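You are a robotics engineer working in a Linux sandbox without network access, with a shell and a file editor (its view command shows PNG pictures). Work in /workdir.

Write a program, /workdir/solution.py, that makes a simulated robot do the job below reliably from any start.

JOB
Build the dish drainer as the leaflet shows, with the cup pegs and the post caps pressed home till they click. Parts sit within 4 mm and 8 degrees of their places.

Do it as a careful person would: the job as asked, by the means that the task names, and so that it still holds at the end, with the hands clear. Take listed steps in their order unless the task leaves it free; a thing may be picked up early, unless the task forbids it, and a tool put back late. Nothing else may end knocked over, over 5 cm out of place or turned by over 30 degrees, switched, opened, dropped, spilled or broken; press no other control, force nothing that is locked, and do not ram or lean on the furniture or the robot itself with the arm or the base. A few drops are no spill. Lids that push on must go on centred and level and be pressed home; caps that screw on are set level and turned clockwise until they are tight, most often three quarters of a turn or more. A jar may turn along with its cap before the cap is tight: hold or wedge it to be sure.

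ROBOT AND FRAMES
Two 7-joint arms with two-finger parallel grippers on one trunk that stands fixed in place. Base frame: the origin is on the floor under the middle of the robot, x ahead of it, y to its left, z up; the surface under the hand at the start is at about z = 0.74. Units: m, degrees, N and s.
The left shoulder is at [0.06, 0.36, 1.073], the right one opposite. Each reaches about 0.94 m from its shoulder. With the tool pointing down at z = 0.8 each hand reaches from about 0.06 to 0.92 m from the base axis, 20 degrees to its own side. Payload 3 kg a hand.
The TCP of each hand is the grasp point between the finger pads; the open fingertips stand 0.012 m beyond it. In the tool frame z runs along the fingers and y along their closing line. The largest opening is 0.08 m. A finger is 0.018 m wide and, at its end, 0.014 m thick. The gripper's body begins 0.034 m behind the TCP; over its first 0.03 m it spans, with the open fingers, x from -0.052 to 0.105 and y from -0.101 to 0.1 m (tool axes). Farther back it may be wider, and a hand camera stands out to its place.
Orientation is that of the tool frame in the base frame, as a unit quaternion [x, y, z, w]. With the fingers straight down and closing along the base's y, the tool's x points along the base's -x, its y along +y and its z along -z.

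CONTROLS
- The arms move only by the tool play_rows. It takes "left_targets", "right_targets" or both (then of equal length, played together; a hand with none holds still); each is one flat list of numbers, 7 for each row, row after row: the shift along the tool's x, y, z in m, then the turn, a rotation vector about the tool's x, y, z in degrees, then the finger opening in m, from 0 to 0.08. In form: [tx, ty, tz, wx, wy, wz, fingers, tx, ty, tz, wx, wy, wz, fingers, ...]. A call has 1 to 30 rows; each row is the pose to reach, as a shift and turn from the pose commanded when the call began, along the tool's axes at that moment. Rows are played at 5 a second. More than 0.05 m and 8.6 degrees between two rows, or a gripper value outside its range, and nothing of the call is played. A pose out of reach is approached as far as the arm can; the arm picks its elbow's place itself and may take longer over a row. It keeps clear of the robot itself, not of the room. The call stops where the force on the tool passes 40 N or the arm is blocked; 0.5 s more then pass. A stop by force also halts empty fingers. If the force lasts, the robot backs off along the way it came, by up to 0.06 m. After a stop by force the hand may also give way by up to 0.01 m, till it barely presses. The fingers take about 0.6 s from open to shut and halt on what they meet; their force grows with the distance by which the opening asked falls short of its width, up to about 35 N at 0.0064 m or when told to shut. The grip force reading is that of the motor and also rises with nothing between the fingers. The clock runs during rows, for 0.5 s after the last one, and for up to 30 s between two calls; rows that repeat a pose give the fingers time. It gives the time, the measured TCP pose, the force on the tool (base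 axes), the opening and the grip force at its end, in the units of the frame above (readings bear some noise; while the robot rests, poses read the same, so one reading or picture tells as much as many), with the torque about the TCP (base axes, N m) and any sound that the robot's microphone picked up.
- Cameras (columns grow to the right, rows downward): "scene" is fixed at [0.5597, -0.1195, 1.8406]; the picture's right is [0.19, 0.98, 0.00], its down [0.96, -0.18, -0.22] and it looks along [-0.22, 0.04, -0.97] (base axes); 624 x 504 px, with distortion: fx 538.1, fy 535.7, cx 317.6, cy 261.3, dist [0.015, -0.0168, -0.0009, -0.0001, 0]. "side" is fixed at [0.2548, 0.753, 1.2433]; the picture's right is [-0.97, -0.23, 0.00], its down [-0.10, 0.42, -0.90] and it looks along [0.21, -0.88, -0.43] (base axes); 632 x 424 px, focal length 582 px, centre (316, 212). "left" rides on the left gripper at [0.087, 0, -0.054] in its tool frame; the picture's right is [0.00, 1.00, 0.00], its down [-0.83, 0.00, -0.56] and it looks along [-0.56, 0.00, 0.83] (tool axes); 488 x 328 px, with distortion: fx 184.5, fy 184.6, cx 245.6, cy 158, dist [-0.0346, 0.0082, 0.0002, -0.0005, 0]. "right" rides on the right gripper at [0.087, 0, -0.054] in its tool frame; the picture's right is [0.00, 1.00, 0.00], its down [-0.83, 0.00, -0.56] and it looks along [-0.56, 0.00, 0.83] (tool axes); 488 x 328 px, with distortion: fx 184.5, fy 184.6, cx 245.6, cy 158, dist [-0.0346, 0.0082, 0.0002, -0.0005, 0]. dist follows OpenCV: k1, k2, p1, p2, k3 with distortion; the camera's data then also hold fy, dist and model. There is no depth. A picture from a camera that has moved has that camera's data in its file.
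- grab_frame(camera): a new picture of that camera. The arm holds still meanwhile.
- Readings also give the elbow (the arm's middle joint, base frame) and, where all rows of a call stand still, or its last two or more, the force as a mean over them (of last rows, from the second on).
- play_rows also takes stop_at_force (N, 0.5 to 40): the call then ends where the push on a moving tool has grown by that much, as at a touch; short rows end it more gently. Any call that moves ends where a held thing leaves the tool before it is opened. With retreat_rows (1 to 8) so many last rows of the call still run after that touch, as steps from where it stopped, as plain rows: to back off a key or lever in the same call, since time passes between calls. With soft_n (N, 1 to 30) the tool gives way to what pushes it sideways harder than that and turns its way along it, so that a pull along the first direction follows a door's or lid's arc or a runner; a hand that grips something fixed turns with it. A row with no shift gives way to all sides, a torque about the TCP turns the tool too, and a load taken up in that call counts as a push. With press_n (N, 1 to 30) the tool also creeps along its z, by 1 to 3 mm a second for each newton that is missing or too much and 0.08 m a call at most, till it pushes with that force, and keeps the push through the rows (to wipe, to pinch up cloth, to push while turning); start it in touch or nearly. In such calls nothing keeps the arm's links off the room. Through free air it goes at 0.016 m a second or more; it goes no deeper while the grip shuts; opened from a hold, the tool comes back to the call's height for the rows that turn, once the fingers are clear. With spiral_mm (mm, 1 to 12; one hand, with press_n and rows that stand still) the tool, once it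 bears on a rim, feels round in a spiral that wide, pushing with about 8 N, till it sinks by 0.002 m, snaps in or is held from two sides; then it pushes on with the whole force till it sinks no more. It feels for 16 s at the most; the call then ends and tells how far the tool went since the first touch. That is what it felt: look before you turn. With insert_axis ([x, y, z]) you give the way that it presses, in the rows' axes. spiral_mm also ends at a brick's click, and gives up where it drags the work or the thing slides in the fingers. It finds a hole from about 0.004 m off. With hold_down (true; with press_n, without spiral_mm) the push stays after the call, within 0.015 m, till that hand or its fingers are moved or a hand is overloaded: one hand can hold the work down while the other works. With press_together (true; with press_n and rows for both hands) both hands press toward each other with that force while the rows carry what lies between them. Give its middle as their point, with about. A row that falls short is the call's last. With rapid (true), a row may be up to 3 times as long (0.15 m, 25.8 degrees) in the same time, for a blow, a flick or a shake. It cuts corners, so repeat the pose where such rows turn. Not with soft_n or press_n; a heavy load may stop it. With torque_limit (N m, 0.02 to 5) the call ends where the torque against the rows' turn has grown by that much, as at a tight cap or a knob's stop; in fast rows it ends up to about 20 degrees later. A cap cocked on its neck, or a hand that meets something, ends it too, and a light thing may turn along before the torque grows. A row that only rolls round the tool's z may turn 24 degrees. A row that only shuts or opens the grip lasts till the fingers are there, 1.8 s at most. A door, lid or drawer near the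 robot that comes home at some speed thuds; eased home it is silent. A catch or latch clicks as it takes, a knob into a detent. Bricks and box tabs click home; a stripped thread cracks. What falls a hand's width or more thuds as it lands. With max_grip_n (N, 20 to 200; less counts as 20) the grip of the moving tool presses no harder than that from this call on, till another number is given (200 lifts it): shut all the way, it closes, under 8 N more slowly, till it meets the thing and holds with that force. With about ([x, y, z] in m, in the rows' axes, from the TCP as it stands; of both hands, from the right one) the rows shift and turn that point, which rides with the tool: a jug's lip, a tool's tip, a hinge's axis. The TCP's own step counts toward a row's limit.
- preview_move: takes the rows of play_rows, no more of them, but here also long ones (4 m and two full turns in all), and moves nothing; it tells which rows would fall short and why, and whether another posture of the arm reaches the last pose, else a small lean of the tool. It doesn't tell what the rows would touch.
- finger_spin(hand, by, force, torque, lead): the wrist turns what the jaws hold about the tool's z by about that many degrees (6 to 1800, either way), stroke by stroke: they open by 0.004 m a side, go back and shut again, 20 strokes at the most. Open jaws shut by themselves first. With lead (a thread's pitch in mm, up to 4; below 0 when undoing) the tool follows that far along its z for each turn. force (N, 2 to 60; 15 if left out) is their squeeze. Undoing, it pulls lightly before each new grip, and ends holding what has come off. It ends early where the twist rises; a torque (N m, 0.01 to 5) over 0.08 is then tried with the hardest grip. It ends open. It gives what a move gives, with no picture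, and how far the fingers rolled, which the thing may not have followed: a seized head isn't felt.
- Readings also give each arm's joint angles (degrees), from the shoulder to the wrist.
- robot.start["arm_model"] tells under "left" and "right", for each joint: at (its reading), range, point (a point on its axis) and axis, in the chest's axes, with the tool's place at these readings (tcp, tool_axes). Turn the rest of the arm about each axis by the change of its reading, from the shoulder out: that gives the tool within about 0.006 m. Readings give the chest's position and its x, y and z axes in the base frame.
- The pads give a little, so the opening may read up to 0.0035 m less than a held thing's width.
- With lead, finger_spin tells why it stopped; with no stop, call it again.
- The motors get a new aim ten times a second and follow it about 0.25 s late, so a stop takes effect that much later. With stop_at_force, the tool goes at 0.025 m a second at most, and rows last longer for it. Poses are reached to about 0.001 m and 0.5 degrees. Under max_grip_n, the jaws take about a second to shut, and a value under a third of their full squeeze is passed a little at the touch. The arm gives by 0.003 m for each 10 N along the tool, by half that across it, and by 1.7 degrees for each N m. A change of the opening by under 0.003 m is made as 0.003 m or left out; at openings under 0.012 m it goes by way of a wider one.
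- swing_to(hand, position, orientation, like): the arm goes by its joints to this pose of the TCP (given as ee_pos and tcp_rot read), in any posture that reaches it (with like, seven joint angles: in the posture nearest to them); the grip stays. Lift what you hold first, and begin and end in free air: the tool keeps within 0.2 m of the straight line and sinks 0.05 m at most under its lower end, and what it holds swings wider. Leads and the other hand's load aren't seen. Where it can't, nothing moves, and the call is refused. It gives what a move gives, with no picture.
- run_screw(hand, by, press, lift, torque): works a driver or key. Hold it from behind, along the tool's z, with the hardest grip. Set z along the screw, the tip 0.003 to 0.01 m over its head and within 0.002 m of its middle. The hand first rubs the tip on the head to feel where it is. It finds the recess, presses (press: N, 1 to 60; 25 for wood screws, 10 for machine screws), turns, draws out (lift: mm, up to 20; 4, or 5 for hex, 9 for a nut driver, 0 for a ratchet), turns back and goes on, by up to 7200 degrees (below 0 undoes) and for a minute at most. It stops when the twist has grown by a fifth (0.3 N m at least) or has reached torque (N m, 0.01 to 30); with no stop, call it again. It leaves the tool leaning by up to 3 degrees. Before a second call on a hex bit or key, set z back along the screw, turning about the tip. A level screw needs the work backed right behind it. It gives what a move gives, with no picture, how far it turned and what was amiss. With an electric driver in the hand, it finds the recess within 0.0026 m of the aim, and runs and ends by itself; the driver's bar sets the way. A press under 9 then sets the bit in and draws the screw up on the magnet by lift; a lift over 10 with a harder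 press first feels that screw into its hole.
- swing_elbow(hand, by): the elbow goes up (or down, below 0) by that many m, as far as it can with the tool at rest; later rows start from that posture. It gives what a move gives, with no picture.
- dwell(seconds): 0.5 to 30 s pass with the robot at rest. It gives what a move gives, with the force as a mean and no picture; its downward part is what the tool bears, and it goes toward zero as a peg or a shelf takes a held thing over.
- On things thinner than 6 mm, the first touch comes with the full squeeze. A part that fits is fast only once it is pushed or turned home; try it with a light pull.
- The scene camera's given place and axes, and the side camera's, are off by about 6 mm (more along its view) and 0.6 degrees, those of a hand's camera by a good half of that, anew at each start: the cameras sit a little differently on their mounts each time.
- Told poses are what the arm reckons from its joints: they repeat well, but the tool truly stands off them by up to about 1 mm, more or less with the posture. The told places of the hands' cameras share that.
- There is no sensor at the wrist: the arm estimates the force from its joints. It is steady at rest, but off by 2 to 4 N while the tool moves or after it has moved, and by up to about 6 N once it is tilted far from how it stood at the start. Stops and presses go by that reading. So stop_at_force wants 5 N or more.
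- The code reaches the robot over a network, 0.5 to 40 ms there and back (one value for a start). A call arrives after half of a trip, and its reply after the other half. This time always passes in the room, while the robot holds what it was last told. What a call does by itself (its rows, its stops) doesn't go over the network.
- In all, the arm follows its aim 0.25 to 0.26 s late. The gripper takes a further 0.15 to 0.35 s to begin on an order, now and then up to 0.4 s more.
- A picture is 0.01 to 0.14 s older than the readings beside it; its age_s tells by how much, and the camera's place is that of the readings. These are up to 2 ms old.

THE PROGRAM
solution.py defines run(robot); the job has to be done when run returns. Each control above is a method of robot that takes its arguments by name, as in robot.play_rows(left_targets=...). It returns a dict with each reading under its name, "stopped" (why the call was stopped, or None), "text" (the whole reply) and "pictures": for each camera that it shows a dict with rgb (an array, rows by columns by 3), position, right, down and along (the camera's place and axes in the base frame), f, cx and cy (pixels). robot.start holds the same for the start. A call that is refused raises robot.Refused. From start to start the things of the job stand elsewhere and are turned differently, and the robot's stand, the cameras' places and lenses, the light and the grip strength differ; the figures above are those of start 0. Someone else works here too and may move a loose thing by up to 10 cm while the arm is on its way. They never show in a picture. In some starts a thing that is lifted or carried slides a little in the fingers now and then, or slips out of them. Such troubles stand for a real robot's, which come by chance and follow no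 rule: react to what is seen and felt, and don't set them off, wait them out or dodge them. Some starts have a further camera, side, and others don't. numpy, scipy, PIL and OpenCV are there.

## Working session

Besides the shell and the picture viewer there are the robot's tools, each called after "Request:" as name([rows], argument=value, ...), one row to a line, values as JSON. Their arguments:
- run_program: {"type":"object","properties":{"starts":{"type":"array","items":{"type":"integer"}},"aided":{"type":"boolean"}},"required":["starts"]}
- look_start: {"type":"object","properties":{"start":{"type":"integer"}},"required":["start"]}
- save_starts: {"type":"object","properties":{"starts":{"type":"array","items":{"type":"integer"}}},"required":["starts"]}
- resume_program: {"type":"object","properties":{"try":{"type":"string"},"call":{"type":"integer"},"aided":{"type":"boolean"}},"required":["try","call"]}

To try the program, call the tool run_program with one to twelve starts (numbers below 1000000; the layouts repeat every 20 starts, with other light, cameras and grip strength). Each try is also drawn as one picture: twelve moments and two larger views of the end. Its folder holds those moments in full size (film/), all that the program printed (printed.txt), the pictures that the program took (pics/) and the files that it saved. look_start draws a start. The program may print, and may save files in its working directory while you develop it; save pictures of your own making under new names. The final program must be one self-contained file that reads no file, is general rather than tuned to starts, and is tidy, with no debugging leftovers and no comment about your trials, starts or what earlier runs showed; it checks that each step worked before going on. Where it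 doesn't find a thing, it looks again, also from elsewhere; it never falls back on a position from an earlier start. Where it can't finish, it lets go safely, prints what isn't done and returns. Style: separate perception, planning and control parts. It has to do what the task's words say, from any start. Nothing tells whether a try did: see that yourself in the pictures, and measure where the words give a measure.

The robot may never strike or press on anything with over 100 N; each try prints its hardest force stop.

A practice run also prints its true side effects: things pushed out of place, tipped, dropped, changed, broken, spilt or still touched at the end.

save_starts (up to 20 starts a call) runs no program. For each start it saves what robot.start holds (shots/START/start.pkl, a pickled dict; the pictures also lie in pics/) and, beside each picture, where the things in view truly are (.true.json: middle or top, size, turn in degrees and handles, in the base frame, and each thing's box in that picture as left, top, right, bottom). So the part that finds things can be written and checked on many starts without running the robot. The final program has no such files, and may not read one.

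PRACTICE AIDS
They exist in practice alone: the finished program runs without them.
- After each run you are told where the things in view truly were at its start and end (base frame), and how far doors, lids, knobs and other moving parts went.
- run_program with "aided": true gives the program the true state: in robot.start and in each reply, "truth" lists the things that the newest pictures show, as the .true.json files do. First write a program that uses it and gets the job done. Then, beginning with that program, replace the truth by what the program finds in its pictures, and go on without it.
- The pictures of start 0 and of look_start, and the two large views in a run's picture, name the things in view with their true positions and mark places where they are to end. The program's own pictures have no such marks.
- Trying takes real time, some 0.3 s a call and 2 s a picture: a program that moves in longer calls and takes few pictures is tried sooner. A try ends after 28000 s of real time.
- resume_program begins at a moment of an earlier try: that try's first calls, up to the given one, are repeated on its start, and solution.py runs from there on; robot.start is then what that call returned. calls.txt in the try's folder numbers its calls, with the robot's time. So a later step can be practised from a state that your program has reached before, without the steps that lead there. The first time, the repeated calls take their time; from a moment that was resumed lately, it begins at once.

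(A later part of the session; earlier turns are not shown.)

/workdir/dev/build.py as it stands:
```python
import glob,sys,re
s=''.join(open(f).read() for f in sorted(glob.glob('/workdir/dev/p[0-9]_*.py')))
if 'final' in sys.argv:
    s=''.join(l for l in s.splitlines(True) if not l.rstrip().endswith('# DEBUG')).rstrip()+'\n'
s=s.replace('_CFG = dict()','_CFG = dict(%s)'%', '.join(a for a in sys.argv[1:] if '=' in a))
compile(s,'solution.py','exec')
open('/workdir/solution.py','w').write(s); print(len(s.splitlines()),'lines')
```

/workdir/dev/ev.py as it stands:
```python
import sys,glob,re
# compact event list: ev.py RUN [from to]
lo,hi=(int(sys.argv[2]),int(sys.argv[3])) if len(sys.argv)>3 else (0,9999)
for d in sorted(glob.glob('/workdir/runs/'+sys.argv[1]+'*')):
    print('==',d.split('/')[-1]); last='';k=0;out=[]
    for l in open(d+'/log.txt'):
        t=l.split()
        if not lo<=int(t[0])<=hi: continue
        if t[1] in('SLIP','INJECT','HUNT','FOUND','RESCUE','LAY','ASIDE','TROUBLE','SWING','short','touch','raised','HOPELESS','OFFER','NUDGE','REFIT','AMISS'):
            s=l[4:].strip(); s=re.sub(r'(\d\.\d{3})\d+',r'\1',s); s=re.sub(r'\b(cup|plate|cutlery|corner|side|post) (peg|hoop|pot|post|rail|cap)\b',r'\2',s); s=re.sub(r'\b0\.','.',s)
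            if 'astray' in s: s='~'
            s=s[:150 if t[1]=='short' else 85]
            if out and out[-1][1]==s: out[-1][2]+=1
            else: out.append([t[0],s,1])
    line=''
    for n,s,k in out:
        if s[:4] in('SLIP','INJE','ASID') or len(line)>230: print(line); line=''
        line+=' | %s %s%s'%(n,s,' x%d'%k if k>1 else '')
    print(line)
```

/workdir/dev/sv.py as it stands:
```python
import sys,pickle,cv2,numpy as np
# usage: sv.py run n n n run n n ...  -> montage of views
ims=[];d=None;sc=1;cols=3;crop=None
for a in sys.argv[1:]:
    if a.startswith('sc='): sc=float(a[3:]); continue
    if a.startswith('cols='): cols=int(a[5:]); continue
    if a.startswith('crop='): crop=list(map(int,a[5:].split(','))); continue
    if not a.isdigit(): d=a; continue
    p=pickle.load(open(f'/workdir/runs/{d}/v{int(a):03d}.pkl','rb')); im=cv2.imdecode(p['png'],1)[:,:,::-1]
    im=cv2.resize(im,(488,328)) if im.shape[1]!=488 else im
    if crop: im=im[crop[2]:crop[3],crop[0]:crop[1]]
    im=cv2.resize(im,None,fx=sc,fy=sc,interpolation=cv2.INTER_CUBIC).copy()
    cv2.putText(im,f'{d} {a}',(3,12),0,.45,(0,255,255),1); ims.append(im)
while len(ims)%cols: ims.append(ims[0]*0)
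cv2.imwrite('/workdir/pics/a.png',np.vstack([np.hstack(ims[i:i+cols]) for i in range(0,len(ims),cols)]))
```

```bash
cd /workdir/dev; tail -14 ../runs/035_start33/log.txt | cut -c1-200
```

```text
315 INSTALL post cap 3 right 0.8 (0.3037 -0.0114 0.7400 80.0) lean 0 [0.1 t285 o37] [0.6 t75 o37]
315    elbow right 0.004 [38 1 11 152 18 39 33]
316  high (0.3035 -0.0116 0.7410 5.0)|1.00,69 [0 0]
317  low (0.3031 -0.0117 0.7410 5.0)|0.84,69 (0.3038 -0.0117 0.7402 5.0)|0.93,138 [0 0]
317  grip 0.0218 [1.9 1.5 1.9]
318   route [0.3 -0.01 0.4 0.04] [0.85 0.87 0.92 0.93 0.93]
319  base (0.4794 -0.1288 0.7394 -1.2)|0.92,127
320  base (0.4793 -0.1288 0.7394 -1.3)|0.92,238
320    ! right [heard: snap] stopped in row 18 (right hand): F (0.4016 0.0397 0.8847 -106.4) [0 -0.4 1]
320    push 0.8716 (0.4016 0.0397 0.8847 -106.4) [0 -0.4 1]
320  seated 1.1 1 [0.63 1.81]
322  base (0.4794 -0.1287 0.7394 -1.3)|0.95,305
322  check (0.4010 0.0388 0.8686 -1.2)|0.94,138 [-0.01 0.89 0.17 -0.73 0.48 0.05]
322    elbow right -0.051 [-15 -19 -28 135 -10 62 -37]
```

View /workdir/runs/035_start33/film.png

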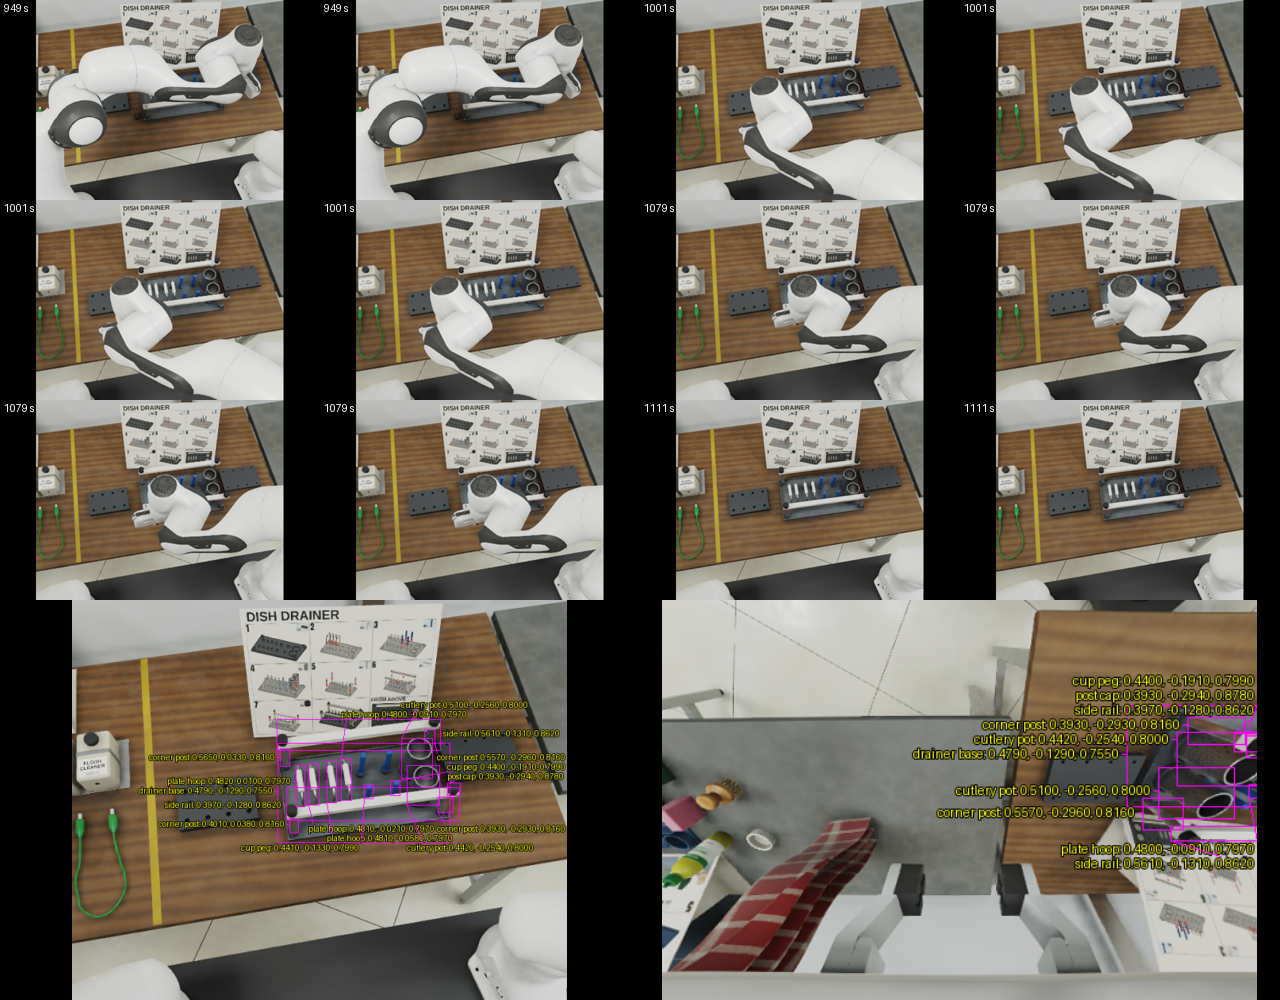

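```bash
cd /workdir/dev; python3 build.py rail=0.45 cap=0.3 most=2 seed=11; cat e.sh; cat brief.py
```

```text
2555 lines
python3 /workdir/dev/ev.py "$@" | sed 's/| [0-9]* raised[^|]*//g; s/| [0-9]* ~ //g; s/| [0-9]* HUNT [a-z]* \[[^|]*/H/g; s/ \+/ /g'
import sys,re,glob
def vec(l,k=0): return [float(x) for x in re.findall(r'\[([^\[\]]*)\]',l)[k].split()]
args=[a for a in sys.argv[1:] if a!='all']
for d in [x for a in args for x in sorted(glob.glob('/workdir/runs/'+a+'*'))]:
    print('==',d.split('/')[-1], open(d+'/printed.txt').read().strip()[-300:] if glob.glob(d+'/printed.txt') else '')
    out=[['',False]]
    def add(s,bad=False): out[-1][0]+=' '+s; out[-1][1]|=bad
    for l in open(d+'/log.txt'):
        t=l.split()
        if t[1] in('INSTALL','ASIDE'): out.append(['%s %s %s%s %s'%(t[0],t[1][0],t[3],t[4] if t[1][0]=='I' else '',t[5][0]+(' c'+t[6] if t[1][0]=='I' else '')),t[1][0]=='A' or float(t[6])>6])
        elif t[1]=='hold':
            v=vec(l)
            big=max(abs(v[0]),abs(v[1]))>1.2 or abs(v[2])>2.5 or max(map(abs,v[3:]))>1.5 or float(t[-1])<.45
            if big: add('<%s w%s %s |%s>'%(t[0],t[2],' '.join('%.1f'%x for x in v),t[-1]),True)
        elif t[1]=='seated': add('s%s,%s'%(t[2],t[3]),abs(float(t[2]))>2.6 or out[-1][0].count(' s')>1)
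        elif t[1] in('high','low','base'):
            s=min(map(float,re.findall(r'\|([\d.]+),',l)))
            if s<.62: add('%s:%s%.2f'%(t[0],t[1],s),True)
        elif t[1]=='TROUBLE' or t[1].isupper(): add(l.strip()[:110],True)
        elif t[1]=='short': add('short',True)
        elif t[1]=='!' and not re.search(r"\[(heard: snap)?\] (stopped in row \d+ \(\w+ hand\): F)? ?\(",l): add('!'+l[:3]+l[10:130].strip(),True)
        elif t[1]=='check':
            v=vec(l); s=float(l.split('|')[1].split(',')[0])
            if s<.6 or max(map(abs,v[:3]))>2: add('%s:check%.2f %s'%(t[0],s,v),True)
    print('\n'.join(s for s,b in out if b or 'all' in sys.argv))
```

Request:
run_program(starts=[1,3,5,7,9,11,13,15], aided=true)

```text
start 1: the program ran to its end; ended at 1083 s after 552 calls; force stops 0; side effects: none; picture: runs/036_start1/film.png
truly, at the start (base frame, m): drainer base middle [0.498, -0.256, 0.755], turned -96.0 degrees; plate hoop middle [0.516, -0.501, 0.791], turned -90.0 degrees; corner post middle [0.536, 0.119, 0.809], turned -90.0 degrees; plate hoop middle [0.516, -0.547, 0.791], turned -90.0 degrees; corner post middle [0.536, 0.073, 0.809], turned -90.0 degrees; plate hoop middle [0.516, -0.593, 0.791], turned -90.0 degrees; corner post middle [0.536, 0.027, 0.809], turned -90.0 degrees; plate hoop middle [0.516, -0.639, 0.791], turned -90.0 degrees; corner post middle [0.536, -0.019, 0.809], turned -90.0 degrees; cutlery pot middle [0.402, -0.552, 0.79], turned -57.0 degrees; side rail middle [0.301, -0.244, 0.747], turned -85.0 degrees; cutlery pot middle [0.314, -0.611, 0.79], turned 3.0 degrees; side rail middle [0.353, -0.26, 0.747], turned -90.0 degrees; cup peg middle [0.466, 0.119, 0.792], turned -90.0 degrees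; post cap middle [0.357, 0.069, 0.749], turned 150.0 degrees; cup peg middle [0.466, 0.073, 0.792], turned -90.0 degrees
truly, at the end (base frame, m): drainer base middle [0.498, -0.256, 0.755], turned -96.0 degrees; plate hoop middle [0.508, -0.151, 0.797], turned -96.0 degrees; corner post middle [0.4, -0.412, 0.816], turned -155.0 degrees; plate hoop middle [0.505, -0.184, 0.797], turned -95.0 degrees; corner post middle [0.432, -0.084, 0.816], turned -95.0 degrees; plate hoop middle [0.502, -0.215, 0.797], turned -96.0 degrees; corner post middle [0.596, -0.099, 0.816], turned -139.0 degrees; plate hoop middle [0.512, -0.114, 0.797], turned -96.0 degrees; corner post middle [0.564, -0.429, 0.816], turned -155.0 degrees; cutlery pot middle [0.519, -0.385, 0.8], turned -32.0 degrees; side rail middle [0.416, -0.249, 0.862], turned -95.0 degrees; cutlery pot middle [0.452, -0.378, 0.8], turned -3.0 degrees; side rail middle [0.58, -0.264, 0.862], turned -96.0 degrees; cup peg middle [0.461, -0.257, 0.799], turned -97.0 degrees; post cap middle [0.564, -0.429, 0.878], turned -160.0 degrees; cup peg middle [0.455, -0.314, 0.799], turned -80.0 degrees

start 3: the program ran to its end; ended at 1732 s after 783 calls; force stops 0; side effects: none; picture: runs/036_start3/film.png
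truly, at the start (base frame, m): drainer base middle [0.535, -0.078, 0.755], turned -92.0 degrees; plate hoop middle [0.566, -0.301, 0.791], turned -90.0 degrees; corner post middle [0.586, 0.319, 0.809], turned -90.0 degrees; plate hoop middle [0.566, -0.347, 0.791], turned -90.0 degrees; corner post middle [0.586, 0.273, 0.809], turned -90.0 degrees; plate hoop middle [0.566, -0.393, 0.791], turned -90.0 degrees; corner post middle [0.586, 0.227, 0.809], turned -90.0 degrees; plate hoop middle [0.566, -0.439, 0.791], turned -90.0 degrees; corner post middle [0.586, 0.181, 0.809], turned -90.0 degrees; cutlery pot middle [0.418, -0.371, 0.79], turned -70.0 degrees; side rail middle [0.331, -0.141, 0.747], turned -89.0 degrees; cutlery pot middle [0.408, -0.451, 0.79], turned -4.0 degrees; side rail middle [0.39, -0.053, 0.747], turned -94.0 degrees; cup peg middle [0.516, 0.319, 0.792], turned -90.0 degrees; post cap middle [0.441, 0.169, 0.749], turned 51.0 degrees; cup peg middle [0.516, 0.273, 0.792], turned -90.0 degrees
truly, at the end (base frame, m): drainer base middle [0.535, -0.078, 0.755], turned -92.0 degrees; plate hoop middle [0.541, 0.062, 0.797], turned -92.0 degrees; corner post middle [0.46, 0.09, 0.816], turned -108.0 degrees; plate hoop middle [0.54, 0.028, 0.797], turned -92.0 degrees; corner post middle [0.447, -0.239, 0.816], turned -32.0 degrees; plate hoop middle [0.538, -0.006, 0.797], turned -92.0 degrees; corner post middle [0.624, 0.084, 0.816], turned -32.0 degrees; plate hoop middle [0.537, -0.037, 0.797], turned -92.0 degrees; corner post middle [0.611, -0.246, 0.816], turned -150.0 degrees; cutlery pot middle [0.565, -0.205, 0.8], turned -95.0 degrees; side rail middle [0.617, -0.081, 0.862], turned -92.0 degrees; cutlery pot middle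 [0.496, -0.203, 0.8], turned 24.0 degrees; side rail middle [0.453, -0.074, 0.862], turned -92.0 degrees; cup peg middle [0.498, -0.081, 0.799], turned -106.0 degrees; post cap middle [0.447, -0.239, 0.878], turned 39.0 degrees; cup peg middle [0.495, -0.139, 0.799], turned -107.0 degrees

start 5: the program ran to its end; ended at 1617 s after 722 calls; force stops 0; side effects: none; picture: runs/036_start5/film.png
truly, at the start (base frame, m): drainer base middle [0.495, -0.157, 0.755], turned -89.0 degrees; plate hoop middle [0.516, -0.401, 0.791], turned -90.0 degrees; corner post middle [0.536, 0.219, 0.809], turned -90.0 degrees; plate hoop middle [0.516, -0.447, 0.791], turned -90.0 degrees; corner post middle [0.536, 0.173, 0.809], turned -90.0 degrees; plate hoop middle [0.516, -0.493, 0.791], turned -90.0 degrees; corner post middle [0.536, 0.127, 0.809], turned -90.0 degrees; plate hoop middle [0.516, -0.539, 0.791], turned -90.0 degrees; corner post middle [0.536, 0.081, 0.809], turned -90.0 degrees; cutlery pot middle [0.301, -0.445, 0.79], turned 20.0 degrees; side rail middle [0.299, -0.054, 0.747], turned -86.0 degrees; cutlery pot middle [0.315, -0.531, 0.79], turned 174.0 degrees; side rail middle [0.358, -0.129, 0.747], turned -88.0 degrees; cup peg middle [0.466, 0.219, 0.792], turned -90.0 degrees; post cap middle [0.392, 0.255, 0.749], turned 79.0 degrees; cup peg middle [0.466, 0.173, 0.792], turned -90.0 degrees
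truly, at the end (base frame, m): drainer base middle [0.495, -0.157, 0.755], turned -89.0 degrees; plate hoop middle [0.493, -0.018, 0.797], turned -89.0 degrees; corner post middle [0.411, 0.007, 0.816], turned -111.0 degrees; plate hoop middle [0.494, -0.051, 0.797], turned -89.0 degrees; corner post middle [0.414, -0.323, 0.816], turned -150.0 degrees; plate hoop middle [0.494, -0.086, 0.797], turned -89.0 degrees; corner post middle [0.575, 0.009, 0.816], turned -134.0 degrees; plate hoop middle [0.494, -0.116, 0.797], turned -89.0 degrees; corner post middle [0.578, -0.321, 0.816], turned -150.0 degrees; cutlery pot middle [0.462, -0.284, 0.8], turned -99.0 degrees; side rail middle [0.413, -0.158, 0.862], turned -89.0 degrees; cutlery pot middle [0.53, -0.282, 0.8], turned -140.0 degrees; side rail middle [0.577, -0.156, 0.862], turned 90.0 degrees; cup peg middle [0.457, -0.162, 0.799], turned -106.0 degrees; post cap middle [0.578, -0.321, 0.878], turned -10.0 degrees; cup peg middle [0.458, -0.22, 0.799], turned -103.0 degrees

start 7: the program ran to its end; ended at 1832 s after 844 calls; force stops 0; side effects: none; picture: runs/036_start7/film.png
truly, at the start (base frame, m): drainer base middle [0.497, -0.096, 0.755], turned -85.0 degrees; plate hoop middle [0.516, -0.351, 0.791], turned -90.0 degrees; corner post middle [0.536, 0.269, 0.809], turned -90.0 degrees; plate hoop middle [0.516, -0.397, 0.791], turned -90.0 degrees; corner post middle [0.536, 0.223, 0.809], turned -90.0 degrees; plate hoop middle [0.516, -0.443, 0.791], turned -90.0 degrees; corner post middle [0.536, 0.177, 0.809], turned -90.0 degrees; plate hoop middle [0.516, -0.489, 0.791], turned -90.0 degrees; corner post middle [0.536, 0.131, 0.809], turned -90.0 degrees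; cutlery pot middle [0.403, -0.408, 0.79], turned -88.0 degrees; side rail middle [0.311, -0.085, 0.747], turned -92.0 degrees; cutlery pot middle [0.355, -0.49, 0.79], turned 128.0 degrees; side rail middle [0.353, -0.11, 0.747], turned -90.0 degrees; cup peg middle [0.466, 0.269, 0.792], turned -90.0 degrees; post cap middle [0.362, 0.132, 0.749], turned -160.0 degrees; cup peg middle [0.466, 0.223, 0.792], turned -90.0 degrees
truly, at the end (base frame, m): drainer base middle [0.497, -0.096, 0.755], turned -85.0 degrees; plate hoop middle [0.483, 0.043, 0.797], turned -84.0 degrees; corner post middle [0.4, 0.06, 0.816], turned -99.0 degrees; plate hoop middle [0.487, 0.009, 0.797], turned 96.0 degrees; corner post middle [0.431, -0.268, 0.816], turned -144.0 degrees; plate hoop middle [0.493, -0.058, 0.797], turned -85.0 degrees; corner post middle [0.563, 0.075, 0.816], turned -129.0 degrees; plate hoop middle [0.49, -0.022, 0.797], turned -85.0 degrees; corner post middle [0.594, -0.253, 0.816], turned -144.0 degrees; cutlery pot middle [0.475, -0.225, 0.8], turned -100.0 degrees; side rail middle [0.415, -0.104, 0.862], turned -84.0 degrees; cutlery pot middle [0.542, -0.219, 0.8], turned -121.0 degrees; side rail middle [0.578, -0.089, 0.862], turned -84.0 degrees; cup peg middle [0.46, -0.104, 0.799], turned -100.0 degrees; post cap middle [0.431, -0.268, 0.878], turned -179.0 degrees; cup peg middle [0.465, -0.162, 0.799], turned -114.0 degrees

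start 9: the program ran to its end; ended at 1196 s after 599 calls; force stops 0; side effects: none; picture: runs/036_start9/film.png
truly, at the start (base frame, m): drainer base middle [0.527, -0.247, 0.755], turned -92.0 degrees; plate hoop middle [0.566, -0.451, 0.791], turned -90.0 degrees; corner post middle [0.586, 0.169, 0.809], turned -90.0 degrees; plate hoop middle [0.566, -0.497, 0.791], turned -90.0 degrees; corner post middle [0.586, 0.123, 0.809], turned -90.0 degrees; plate hoop middle [0.566, -0.543, 0.791], turned -90.0 degrees; corner post middle [0.586, 0.077, 0.809], turned -90.0 degrees; plate hoop middle [0.566, -0.589, 0.791], turned -90.0 degrees; corner post middle [0.586, 0.031, 0.809], turned -90.0 degrees; cutlery pot middle [0.456, -0.523, 0.79], turned 112.0 degrees; side rail middle [0.339, -0.159, 0.747], turned -94.0 degrees; cutlery pot middle [0.35, -0.485, 0.79], turned -176.0 degrees; side rail middle [0.392, -0.24, 0.747], turned 88.0 degrees; cup peg middle [0.516, 0.169, 0.792], turned -90.0 degrees; post cap middle [0.411, 0.166, 0.749], turned 157.0 degrees; cup peg middle [0.516, 0.123, 0.792], turned -90.0 degrees
truly, at the end (base frame, m): drainer base middle [0.527, -0.247, 0.755], turned -92.0 degrees; plate hoop middle [0.531, -0.107, 0.797], turned -91.0 degrees; corner post middle [0.45, -0.08, 0.816], turned -107.0 degrees; plate hoop middle [0.53, -0.141, 0.797], turned -92.0 degrees; corner post middle [0.441, -0.409, 0.816], turned -151.0 degrees; plate hoop middle [0.529, -0.175, 0.797], turned -92.0 degrees; corner post middle [0.614, -0.084, 0.816], turned -136.0 degrees; plate hoop middle [0.528, -0.209, 0.797], turned -91.0 degrees; corner post middle [0.605, -0.414, 0.816], turned -151.0 degrees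; cutlery pot middle [0.558, -0.374, 0.8], turned 125.0 degrees; side rail middle [0.61, -0.249, 0.862], turned -92.0 degrees; cutlery pot middle [0.489, -0.372, 0.8], turned -178.0 degrees; side rail middle [0.445, -0.244, 0.862], turned 89.0 degrees; cup peg middle [0.489, -0.25, 0.799], turned -92.0 degrees; post cap middle [0.614, -0.085, 0.878], turned 90.0 degrees; cup peg middle [0.488, -0.308, 0.799], turned -91.0 degrees

start 11: the program ran to its end; ended at 1339 s after 645 calls; force stops 0; side effects: none; picture: runs/036_start11/film.png
truly, at the start (base frame, m): drainer base middle [0.537, -0.199, 0.755], turned -89.0 degrees; plate hoop middle [0.566, -0.451, 0.791], turned -90.0 degrees; corner post middle [0.586, 0.169, 0.809], turned -90.0 degrees; plate hoop middle [0.566, -0.497, 0.791], turned -90.0 degrees; corner post middle [0.586, 0.123, 0.809], turned -90.0 degrees; plate hoop middle [0.566, -0.543, 0.791], turned -90.0 degrees; corner post middle [0.586, 0.077, 0.809], turned -90.0 degrees; plate hoop middle [0.566, -0.589, 0.791], turned -90.0 degrees; corner post middle [0.586, 0.031, 0.809], turned -90.0 degrees; cutlery pot middle [0.426, -0.461, 0.79], turned 171.0 degrees; side rail middle [0.354, -0.197, 0.747], turned -90.0 degrees; cutlery pot middle [0.354, -0.598, 0.79], turned 170.0 degrees; side rail middle [0.399, -0.228, 0.747], turned -89.0 degrees; cup peg middle [0.516, 0.169, 0.792], turned -90.0 degrees; post cap middle [0.42, 0.028, 0.749], turned -106.0 degrees; cup peg middle [0.516, 0.123, 0.792], turned -90.0 degrees
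truly, at the end (base frame, m): drainer base middle [0.537, -0.199, 0.755], turned -89.0 degrees; plate hoop middle [0.534, -0.059, 0.797], turned -89.0 degrees; corner post middle [0.451, -0.035, 0.816], turned -102.0 degrees; plate hoop middle [0.535, -0.093, 0.797], turned -89.0 degrees; corner post middle [0.457, -0.365, 0.816], turned -148.0 degrees; plate hoop middle [0.535, -0.127, 0.797], turned -89.0 degrees; corner post middle [0.616, -0.033, 0.816], turned -26.0 degrees; plate hoop middle [0.536, -0.161, 0.797], turned -89.0 degrees; corner post middle [0.621, -0.362, 0.816], turned -126.0 degrees; cutlery pot middle [0.573, -0.325, 0.8], turned -172.0 degrees; side rail middle [0.619, -0.198, 0.862], turned -89.0 degrees; cutlery pot middle [0.505, -0.325, 0.8], turned 172.0 degrees; side rail middle [0.454, -0.2, 0.862], turned -89.0 degrees; cup peg middle [0.499, -0.204, 0.799], turned -89.0 degrees; post cap middle [0.457, -0.364, 0.878], turned -120.0 degrees; cup peg middle [0.5, -0.262, 0.799], turned -104.0 degrees

start 13: the program ran to its end; ended at 1248 s after 617 calls; force stops 0; side effects: none; picture: runs/036_start13/film.png
truly, at the start (base frame, m): drainer base middle [0.479, -0.129, 0.755], turned -91.0 degrees; plate hoop middle [0.516, -0.351, 0.791], turned -90.0 degrees; corner post middle [0.536, 0.269, 0.809], turned -90.0 degrees; plate hoop middle [0.516, -0.397, 0.791], turned -90.0 degrees; corner post middle [0.536, 0.223, 0.809], turned -90.0 degrees; plate hoop middle [0.516, -0.443, 0.791], turned -90.0 degrees; corner post middle [0.536, 0.177, 0.809], turned -90.0 degrees; plate hoop middle [0.516, -0.489, 0.791], turned -90.0 degrees; corner post middle [0.536, 0.131, 0.809], turned -90.0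 degrees; cutlery pot middle [0.397, -0.406, 0.79], turned -74.0 degrees; side rail middle [0.284, -0.087, 0.747], turned -90.0 degrees; cutlery pot middle [0.308, -0.425, 0.79], turned -136.0 degrees; side rail middle [0.346, -0.129, 0.747], turned -89.0 degrees; cup peg middle [0.466, 0.269, 0.792], turned -90.0 degrees; post cap middle [0.552, 0.345, 0.749], turned 115.0 degrees; cup peg middle [0.466, 0.223, 0.792], turned -90.0 degrees
truly, at the end (base frame, m): drainer base middle [0.479, -0.129, 0.755], turned -91.0 degrees; plate hoop middle [0.482, 0.01, 0.797], turned -91.0 degrees; corner post middle [0.4, 0.038, 0.816], turned -107.0 degrees; plate hoop middle [0.481, -0.024, 0.797], turned -91.0 degrees; corner post middle [0.393, -0.292, 0.816], turned -152.0 degrees; plate hoop middle [0.481, -0.058, 0.797], turned -91.0 degrees; corner post middle [0.565, 0.034, 0.816], turned -137.0 degrees; plate hoop middle [0.48, -0.091, 0.797], turned -91.0 degrees; corner post middle [0.557, -0.296, 0.816], turned -151.0 degrees; cutlery pot middle [0.51, -0.256, 0.8], turned -57.0 degrees; side rail middle [0.562, -0.131, 0.862], turned -91.0 degrees; cutlery pot middle [0.442, -0.254, 0.8], turned 103.0 degrees; side rail middle [0.397, -0.127, 0.862], turned -91.0 degrees; cup peg middle [0.441, -0.132, 0.799], turned -106.0 degrees; post cap middle [0.4, 0.038, 0.878], turned 3.0 degrees; cup peg middle [0.44, -0.191, 0.799], turned -106.0 degrees

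start 15: the program ran to its end; ended at 1126 s after 562 calls; force stops 0; side effects: none; picture: runs/036_start15/film.png
truly, at the start (base frame, m): drainer base middle [0.506, -0.19, 0.755], turned -93.0 degrees; plate hoop middle [0.516, -0.451, 0.791], turned -90.0 degrees; corner post middle [0.536, 0.169, 0.809], turned -90.0 degrees; plate hoop middle [0.516, -0.497, 0.791], turned -90.0 degrees; corner post middle [0.536, 0.123, 0.809], turned -90.0 degrees; plate hoop middle [0.516, -0.543, 0.791], turned -90.0 degrees; corner post middle [0.536, 0.077, 0.809], turned -90.0 degrees; plate hoop middle [0.516, -0.589, 0.791], turned -90.0 degrees; corner post middle [0.536, 0.031, 0.809], turned -90.0 degrees; cutlery pot middle [0.385, -0.446, 0.79], turned -57.0 degrees; side rail middle [0.287, -0.223, 0.747], turned -85.0 degrees; cutlery pot middle [0.386, -0.542, 0.79], turned 146.0 degrees; side rail middle [0.348, -0.21, 0.747], turned -87.0 degrees; cup peg middle [0.466, 0.169, 0.792], turned -90.0 degrees; post cap middle [0.315, 0.1, 0.749], turned 25.0 degrees; cup peg middle [0.466, 0.123, 0.792], turned -90.0 degrees
truly, at the end (base frame, m): drainer base middle [0.506, -0.19, 0.755], turned -93.0 degrees; plate hoop middle [0.514, -0.05, 0.797], turned 87.0 degrees; corner post middle [0.434, -0.021, 0.816], turned -93.0 degrees; plate hoop middle [0.512, -0.082, 0.797], turned -93.0 degrees; corner post middle [0.415, -0.349, 0.816], turned -153.0 degrees; plate hoop middle [0.51, -0.118, 0.797], turned -93.0 degrees; corner post middle [0.597, -0.029, 0.816], turned -48.0 degrees; plate hoop middle [0.508, -0.152, 0.797], turned -93.0 degrees; corner post middle [0.579, -0.359, 0.816], turned -152.0 degrees; cutlery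 pot middle [0.533, -0.318, 0.8], turned -45.0 degrees; side rail middle [0.424, -0.185, 0.862], turned -93.0 degrees; cutlery pot middle [0.465, -0.314, 0.8], turned 143.0 degrees; side rail middle [0.587, -0.195, 0.862], turned -93.0 degrees; cup peg middle [0.468, -0.192, 0.799], turned -94.0 degrees; post cap middle [0.597, -0.029, 0.878], turned 69.0 degrees; cup peg middle [0.465, -0.25, 0.799], turned -108.0 degrees
```

```bash
cd /workdir/dev; sh e.sh 036 | cut -c1-1500; cat ../runs/036*/printed.txt
```

```text
== 036_start1

 | 015 ASIDE rail 0 left (.351 -.259 .740 .4) (.346 -.199 .740 .4) [.8 t180 o33] [.8 t180 o3 | 112 SWING right (.378 -.679 1.081 179.9) [92 23 -140 135 16 63 -58]
 | 136 INJECT (.578 -.262 .904 -95.1) H| 146 FOUND rail [.58 -.26 .86] 2 true [-1.17 1.78 1.71] 0 | 171 SWING right (.380 -.679 1.080 180.0) [-148 47 115 132 -43 77 -11]
 | 185 TROUBLE the drainer's base is lost | 185 LAY cap (.320 -.009 .754 -5.4) [175 -0 -0] 0 H| 196 FOUND cap [.32 -.01 .75] 0 true [-243 420 -129] 0
== 036_start11

 | 015 ASIDE rail 0 left (.354 -.199 .740 -.4) (.339 -.199 .740 -.4) [1.1 t180 o29] [.8 t180
 | 020 ASIDE rail 0 left (.399 -.229 .740 1.3) (.384 -.229 .740 1.3) [.8 t180 o33] [1.1 t180 | 117 short right (.586 .122 1.024 -119.8) [1.91 5.71 .66 -.1 .02 -.6] [17 29 31 92 -14 54 -10] []
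 | 139 INJECT (.433 -.200 .931 -89.8) H| 149 FOUND rail [.45 -.2 .88] 5 true [1.7 -.72 1.13] 6 | 167 TROUBLE a rail does not go home
 | 167 LAY rail (.327 -.048 .755 -88.8) [91.2 -0 0] 0 H| 178 FOUND rail [.33 -.04 .75] 3 true [1.44 -1.46 7.9] 0
 | 186 INJECT (.619 -.198 .903 -88.9) H| 196 FOUND rail [.62 -.2 .86] 0 true [.83 -1.93 2.56] 0
== 036_start13

 | 025 ASIDE rail 0 left (.285 -.087 .740 .2) (.280 -.087 .740 .2) [.8 t180 o33] [.8 t180 o3
 | 029 INJECT (.280 -.087 .772 90.2) H| 039 FOUND rail [.28 -.09 .75] 0 true [1.61 -.49 0] 0
 | 039 ASIDE rail 0 left (.347 -.129 .740 1.3) (.327 -.129 .740 1.3) [1.5 t180 o26] [.8 t180
 | 043 INJECT (.327 -.128 .772 91.3) H| 053 FOUND rail [.33 -.13 .75] 0 true [1.52 -.11 0] 0 
 | 092 ASIDE rail 0 left (.329 -.130 .740 -178.7) (.324 -.130 .740 -178.7) [1.4 t0 o33] [1.9 
 | 121 SLIP pot (.466 -.313 .880 -171.6) H| 131 FOUND pot [.43 -.36 .79] 0 true [1.38 -.88 0] 0 | 208 SWING right (.378 -.679 1.080 179.8) [-147 49 116 132 -44 78 -10]
 | 217 touch [.19 .96 1.8]
== 036_start15

 | 040 SLIP hoop (.515 -.541 .859 179.8) H| 050 FOUND hoop [.52 -.54 .79] 0 true [-.44 .36 1.92] 0 
 | 149 INJECT (.588 -.192 1.008 87.0) H| 159 FOUND rail [.59 -.19 .86] 1 true [.06 .3 1.21] 0
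 | 187 INJECT (.356 -.162 .871 -139.6) H| 197 FOUND cap [.35 -.18 .75] 0 true [-244 -146 -129] 0 | 211 SWING left (.378 .680 1.078 -179.8) [-137 67 114 130 -57 92 -0]
== 036_start3

 | 015 ASIDE rail 0 right (.389 -.054 .740 -3.5) (.379 -.054 .740 -3.5) [.8 t0 o33] [.8 t0 o
 | 062 SLIP peg (.385 -.065 .868 170.4) HH| 082 FOUND peg [.35 -.06 .75] 92 true [-169 -335 -43.5] 0 | 082 RESCUE peg 1 right 19.1 False skew 0 [rail] [-3 -0 3] [88.7 -2.14 0] .015
 | 082 ASIDE rail 0 left (.330 -.142 .740 1.0) (.315 -.142 .740 1.0) [1.5 t180 o26] [.8 t180 | 087 RESCUE peg 1 right 9.5 False skew 0 [] [-3 -0 3] [88.7 -2.14 0] .015 H| 099 FOUND peg [.35 -.06 .75] 93 true [-162 -335 -43.1] 0
 | 099 NUDGE peg right (.354 -.045 .771 -136.4) [43.6 -0 -0] [-1.67 -1.59 0] True H| 111 FOUND peg [.35 -.06 .75] 94 true [-166 -337 -42.8] 0 | 111 RESCUE peg 1 left 10.8 False skew 0 [] [-3 -0 3] [-90.6 3.51 0] .013
 | 115 LAY peg (.378 .222 .753 -137.1) [42.9 -0 0] 90 H| 126 FOUND peg [.41 .25 .75] 91 true [-105 -21.1 -42.8] 0 | 126 RESCUE peg 1 right 1.3 True skew 0 [] [-6 -0 38] [43.1 1.49 0] .027 
 | 130 OFFER right [1 10 39 153 137 71 -172] 
 | 155 SLIP pot (.417 -.371 .852 -150.1) | 155 SWING right (.380 -.680 1.080 180.0) [-148 47 116 132 -42 77 -11] H| 165 FOUND pot [.42 -.37 .79] 0 true [-1.2 -.95 0] 0
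 | 233 INJECT (.380 -.055 .849 -94.1) H| 243 FOUND rail [.38 -.05 .75] 0 true [-.81 -1.51 0] 0
 | 257 INJECT (.371 -.221 .881 -145.1) H| 267 FOUND cap [.37 -.23 .75] 0 true [-72.2 -401 0] 0
== 036_start5

 | 015 ASIDE rail 0 left (.297 -.053 .740 4.4) (.292 -.053 .740 .8) [.7 t180 o33] [.8 t180 o
 | 020 ASIDE rail 0 left (.356 -.128 .740 2.3) (.341 -.128 .740 .8) [1.0 t180 o33] [.8 t180 
 | 024 SLIP rail (.341 -.128 .803 90.5) H| 034 FOUND rail [.34 -.11 .75] 91 true [-.91 14.9 1.78] 90 | 110 SWING right (.379 -.679 1.080 179.9) [93 22 -142 135 15 63 -57]
 | 142 RESCUE rail 0 right 6.0 True skew 0 [] [-5.8 123 7] [91.8 14.6 -1.32] .028 | 146 OFFER right [34 -5 7 155 138 68 -70] | 146 short left (.532 -.217 .956 180.0) [2.14 3.61 -82 -.11 -.23 -.23] [29 43 34 66 -24 77 61] [rm can: row 25 (row 25: the arm would meet the other arm; s
 | 146 short left (.532 -.217 .956 180.0) [.04 .01 -61.3 .34 .11 .34] [13 63 74 64 -59 88 73] [arm can: row 3 (row 3: the arm would meet the other arm; short | 157 SWING left (.378 .679 1.078 -179.8) [-129 82 117 129 -66 105 5]
 | 163 INJECT (.378 -.128 .932 90.8) | 163 SWING left (.379 .680 1.078 179.8) [-134 72 115 130 -60 96 1] H| 173 FOUND rail [.36 -.14 .75] 0 true [.3 .51 0] 180 | 173 NUDGE rail right (.383 -.142 .756 -178.9) [1.09 -0 0] [-2.7 -.05 0] False
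 H| 185 FOUND rail [.34 -.14 .75] 0 true [.07 1.41 0] 180 | 196 SWING left (.379 .680 1.082 179.8) [-134 72 115 130 -60 97 2]
 | 199 INJECT (.491 .082 .883 155.4) HHHHH| 229 FOUND cap [.5 .08 .76] 76 true [105 -174 14.5] 0
 | 229 RESCUE cap 0 left 30.6 False skew 0 [] [-9.09 -8.04 9.99] [-95 -20 0] .037 H| 242 FOUND cap [.5 .08 .77] 0 true [105 -174 19.1] 0
== 036_start7

 | 015 ASIDE rail 0 left (.353 -.109 .740 .2) (.268 -.109 .740 .2) [1.5 t180 o26] [1.5 t180 H| 092 FOUND pot [.36 -.42 .79] 0 true [1.41 .54 0] 0
 | 146 INJECT (.529 -.086 .907 94.3) H| 156 FOUND rail [.58 -.06 .77] 92 true [-2.58 15.2 .99] 90 | 156 RESCUE rail 0 right 44.0 False skew 0 [hoop hoop hoop] [-5.8 -58.5 7] [104 -15.1 -2.0
 | 156 ASIDE hoop 0 right (.487 .008 .750 5.5) (.517 -.350 .744 -179.7) [2.5 t0 o20] [.7 t18 | 158 touch [-.33 -.16 17.1] | 158 TROUBLE the hand did not get to its place | 158 RESCUE rail None right 44.0 False skew 0 [hoop hoop hoop] [-5.8 -58.5 7] [104 -15.1 -
 | 158 ASIDE hoop 0 right (.488 .008 .751 5.5) (.517 -.350 .744 -179.7) [2.6 t0 o20] [.7 t18 | 162 RESCUE rail None right 34.0 False skew 0 [hoop hoop] [-5.8 -58.5 7] [104 -15.1 -2.09]
 | 162 ASIDE hoop 0 right (.491 -.025 .750 5.5) (.517 -.396 .744 -179.7) [2.5 t0 o20] [.0 t1 | 166 RESCUE rail None right 24.0 False skew 0 [hoop] [-5.8 -58.5 7] [104 -15.1 -2.09] .021
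 | 166 ASIDE hoop 0 right (.494 -.059 .750 5.5) (.517 -.442 .744 -179.7) [.1 t0 o27] [.0 t18 | 170 RESCUE rail None right 14.0 False skew 0 [] [-5.8 -58.5 7] [104 -15.1 -2.09] .021 | 174 LAY rail (.322 -.009 .794 -73.9) [106 -0 -45] 135
 H| 185 FOUND rail [.36 -.08 .75] 0 true [1.63 -.4 0] 180
 | 185 ASIDE rail 0 left (.361 -.077 .740 -175.4) (.341 -.077 .740 -175.4) [3.5 t0 o29] [2.2
 | 189 INJECT (.341 -.077 .802 94.6) | 189 SWING left (.379 .678 1.082 180.0) [-140 61 114 131 -53 87 -3] H| 199 FOUND rail [.34 -.08 .75] 0 true [1.08 -.6 0] 180 | 201 touch [.05 -.91 20.2] | 201 TROUBLE the hand did not get to its place
 | 203 touch [.95 -.63 19.4] | 203 TROUBLE the hand did not get to its place | 205 touch [.6 .33 19.8] | 205 TROUBLE the hand did not get to its place | 215 touch [.31 .23 19.5] | 215 TROUBLE the hand did not get to its place | 217 touch [.01 -.4 19.7]
 | 217 TROUBLE the hand did not get to its place | 219 touch [-.23 -.05 18.4] | 219 TROUBLE the hand did not get to its place | 221 touch [.54 .51 19.7] | 221 TROUBLE the hand did not get to its place | 248 RESCUE rail 1 left 10.5 False skew 0 [] [0 62.1 14.7] [-84.8 15 0] .033
 | 252 LAY rail (.327 -.144 .815 95.9) [-84.1 -0 -0] 15 H
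 | 263 FOUND rail [.32 -.09 .75] 0 true [1.93 -.45 0] 180
== 036_start9

 | 015 ASIDE rail 0 left (.337 -.159 .740 -3.6) (.327 -.159 .740 -3.6) [.8 t180 o33] [.8 t18
 | 020 ASIDE rail 0 left (.390 -.240 .740 -2.1) (.370 -.240 .740 -2.1) [1.1 t180 o29] [.8 t1
 | 025 ASIDE cap 0 left (.617 -.024 .740 -.0) (.677 .115 .740 -.0) [2.0 t340 o37] [4.3 t175 | 089 SWING left (.377 .679 1.081 -179.7) [-135 71 115 130 -59 95 1]
 | 159 SWING left (.379 .679 1.079 180.0) [-138 65 114 131 -56 90 -2] | 182 ~
 H| 192 FOUND cap [.78 .08 .75] 0 true [164 166 -129] 0 | 192 RESCUE cap 3 left 31.0 False skew 0 [] [8.42 1.46 17.5] [-90 -25 0] .037 
 | 196 LAY cap (.359 -.009 .764 177.9) [-2.06 -0 -0] 25 H| 207 FOUND cap [.36 -.01 .75] 0 true [-258 73.5 -129] 0
```

```bash
cd /workdir/dev; grep -E "^(17[6-9]|18[0-6]) " ../runs/036_start1/log.txt | cut -c1-180; echo; grep -E "^(19[0-9]|20[0-5]|24[0-9]) " ../runs/036_start7/log.txt | grep -v elbow | cut -c1-180;  python3 sv.py sc=1 cols=3 036_start1 181 182 183 184 185 180; cp ../pics/a.png ../pics/b.png; python3 sv.py sc=1 cols=3 036_start7 195 197 200 201 214 215
```

```text
176  base (0.4966 -0.2547 0.7411 -5.3)|0.73,437
176    ! right [heard: snap] stopped in row 17 (right hand): F (0.3996 -0.4116 0.8869 -115.7) [0.7 1.2 3.4]
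176    push 0.874 (0.3996 -0.4116 0.8869 -115.7) [0.7 1.2 3.4]
176  seated 0.9 1 [0.26 -0.6]
178  base (0.4966 -0.2552 0.7411 -5.4)|0.72,500
178  check (0.3994 -0.4111 0.8701 -5.4)|0.68,142 [0.15 0.08 0.02 2.19 -0.91 0.03]
178 INSTALL post cap 3 right 3.3 (0.5595 0.1775 0.7400 0.0) lean 0 [2.7 t50 o37] [0.6 t75 o37]
178    elbow right 0.057 [-31 -36 18 160 26 56 -95]
179  high (0.5609 0.1772 0.7411 50.0)|0.96,69 [0 0]
180  low (0.5610 0.1773 0.7411 50.0)|0.83,69 (0.5609 0.1771 0.7413 50.0)|0.88,138 [0 0]
180  grip 0.0222 [1.6 1.8 2.5]
181   route [0.56 0.18 0.43 -0.08] [1.04 0.99 0.94 0.89 0.88 0.92 0.94]
182  base (0.4989 -0.2468 0.7407 -5.3)|0.48,250
182   route [0.43 -0.08 0.5 -0.26] [0.94 0.93 0.92 0.95 1 1.05]
183   route [0.5 -0.25 0.45 -0.16] [1.05 1 1.03]
184   route [0.45 -0.15 0.45 -0.36] [1.05 1 0.95 0.98 1.03]
185 TROUBLE the drainer's base is lost
185 LAY post cap (0.3203 -0.0097 0.7549 -5.4) [175 -0 -0] 0
185   route [0.45 -0.36 0.34 -0.27 0.32 -0.01] [1.05 1 0.95 0.92 0.92 0.92 0.91 0.88 0.88 0.88 0.87 0.88 0.86]
185    ! right [] stopped in row 13 (right hand): F (0.3215 -0.0091 0.7560 -5.4) [0.1 1 1.8]
185    push 0.7529 (0.3215 -0.0091 0.7560 -5.4) [0.1 1 1.8]
186    elbow right 0.045 [-72 -19 25 135 9 62 -52]
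186 HUNT post cap [0.32 -0.01 0.75]
186    elbow right 0.045 [-72 -19 25 135 9 62 -52]

194    stray side rail [0.34 -0.08 0.75] 1 0.96 873 True True
194    stray side rail [0.41 -0.1 0.76] 9 0.53 695 True False
199    stray side rail [0.34 -0.08 0.75] 0 0.99 862 True True
199 FOUND side rail [0.34 -0.08 0.75] 0 true [1.08 -0.6 0] 180
199 INSTALL plate hoop 1 right 3.7 (0.5177 -0.3969 0.7440 -179.7) lean 10 [0.0 t180 o27] [2.5 t0 o20]
200  high (0.5190 -0.4009 0.7422 -0.7)|0.89,155 [3.28 0.14]
201  low (0.5194 -0.4001 0.7422 -0.5)|0.77,137 (0.5176 -0.3976 0.7449 -0.1)|0.84,296 [4.97 0.39]
201    ! right [] stopped in row 7 (right hand): F (0.5182 -0.4059 0.8504 179.4) [-1.6 -0.7 0.4]
201  touch [0.05 -0.91 20.2]
201 TROUBLE the hand did not get to its place
201 INSTALL plate hoop 1 right 3.7 (0.5176 -0.3976 0.7449 179.9) lean -10 [0.0 t180 o27] [2.5 t0 o20]
202  high (0.5179 -0.3966 0.7445 0.5)|0.81,155 [5.55 0.03]
203  low (0.5184 -0.3965 0.7445 0.1)|0.93,130 (0.5170 -0.3960 0.7459 0.2)|0.87,287 [5.86 0.14]
203    ! right [] stopped in row 7 (right hand): F (0.5181 -0.4054 0.8505 -179.6) [-1.6 -0.5 2]
203  touch [0.95 -0.63 19.4]
203 TROUBLE the hand did not get to its place
203 INSTALL plate hoop 1 right 4.6 (0.5170 -0.3960 0.7459 -179.8) lean 0 [0.0 t180 o27] [4.3 t180 o20]
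204  high (0.5178 -0.3987 0.7448 -0.6)|0.81,155 [4.39 0.1]
205  low (0.5181 -0.3984 0.7448 -0.4)|0.90,132 (0.5175 -0.3965 0.7455 0.0)|0.88,293 [5.7 0.05]
205    ! right [] stopped in row 8 (right hand): F (0.5182 -0.4045 0.8489 179.8) [-2.7 -0.9 1.9]
205  touch [0.6 0.33 19.8]
205 TROUBLE the hand did not get to its place
205 INSTALL plate hoop 1 right 5.0 (0.5175 -0.3509 0.7440 -179.7) lean 0 [0.7 t180 o27] [4.3 t180 o20]
241  high (0.2679 -0.1111 0.7402 -179.9)|1.00,256 [-0 -0]
242  low (0.2685 -0.1125 0.7402 -179.8)|1.00,144 (0.2683 -0.1108 0.7408 -179.9)|0.99,400 [-0 0]
242  grip 0.0182 [-0.9 -0.6 1.3]
243   route [0.27 -0.11 0.58 -0.09] [0.81 0.86 0.91 0.93 0.91 0.9 0.93]
244    hold 0.0182 [-0.29 -0 -0.21 -0.39 0 0] 0.91
245    hold 0.0182 [-0.3 -0 -0.19 -0.37 0 0] 0.92
245    ! left [] stopped in row 23 (left hand): F (0.5781 -0.0881 0.8708 95.8) [-1.2 -1.2 0.7]
245    push 0.8589 (0.5781 -0.0881 0.8708 95.8) [-1.2 -1.2 0.7]
245  seated -0.1 0 [0.57 -0.39]
246    hold 0.0182 [-0.32 -0 -0.1 -0.34 0 0] 0.96
246  error [-1 0.5 -0.39 -0.27 0.05 0.05]
248  check (0.5778 -0.0873 0.8561 5.7)|1.00,248 [0.08 -0.04 0.37 -0.01 -0.04 -0.07]
248 RESCUE side rail 1 left 10.5 False skew 0 [] [0 62.1 14.7] [-84.8 15 0] 0.033
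248    raised left 0.044 [21 29 24 91 -13 62 -36] [0.1 0.11 1.2 60.5 -143 -40.6]
```

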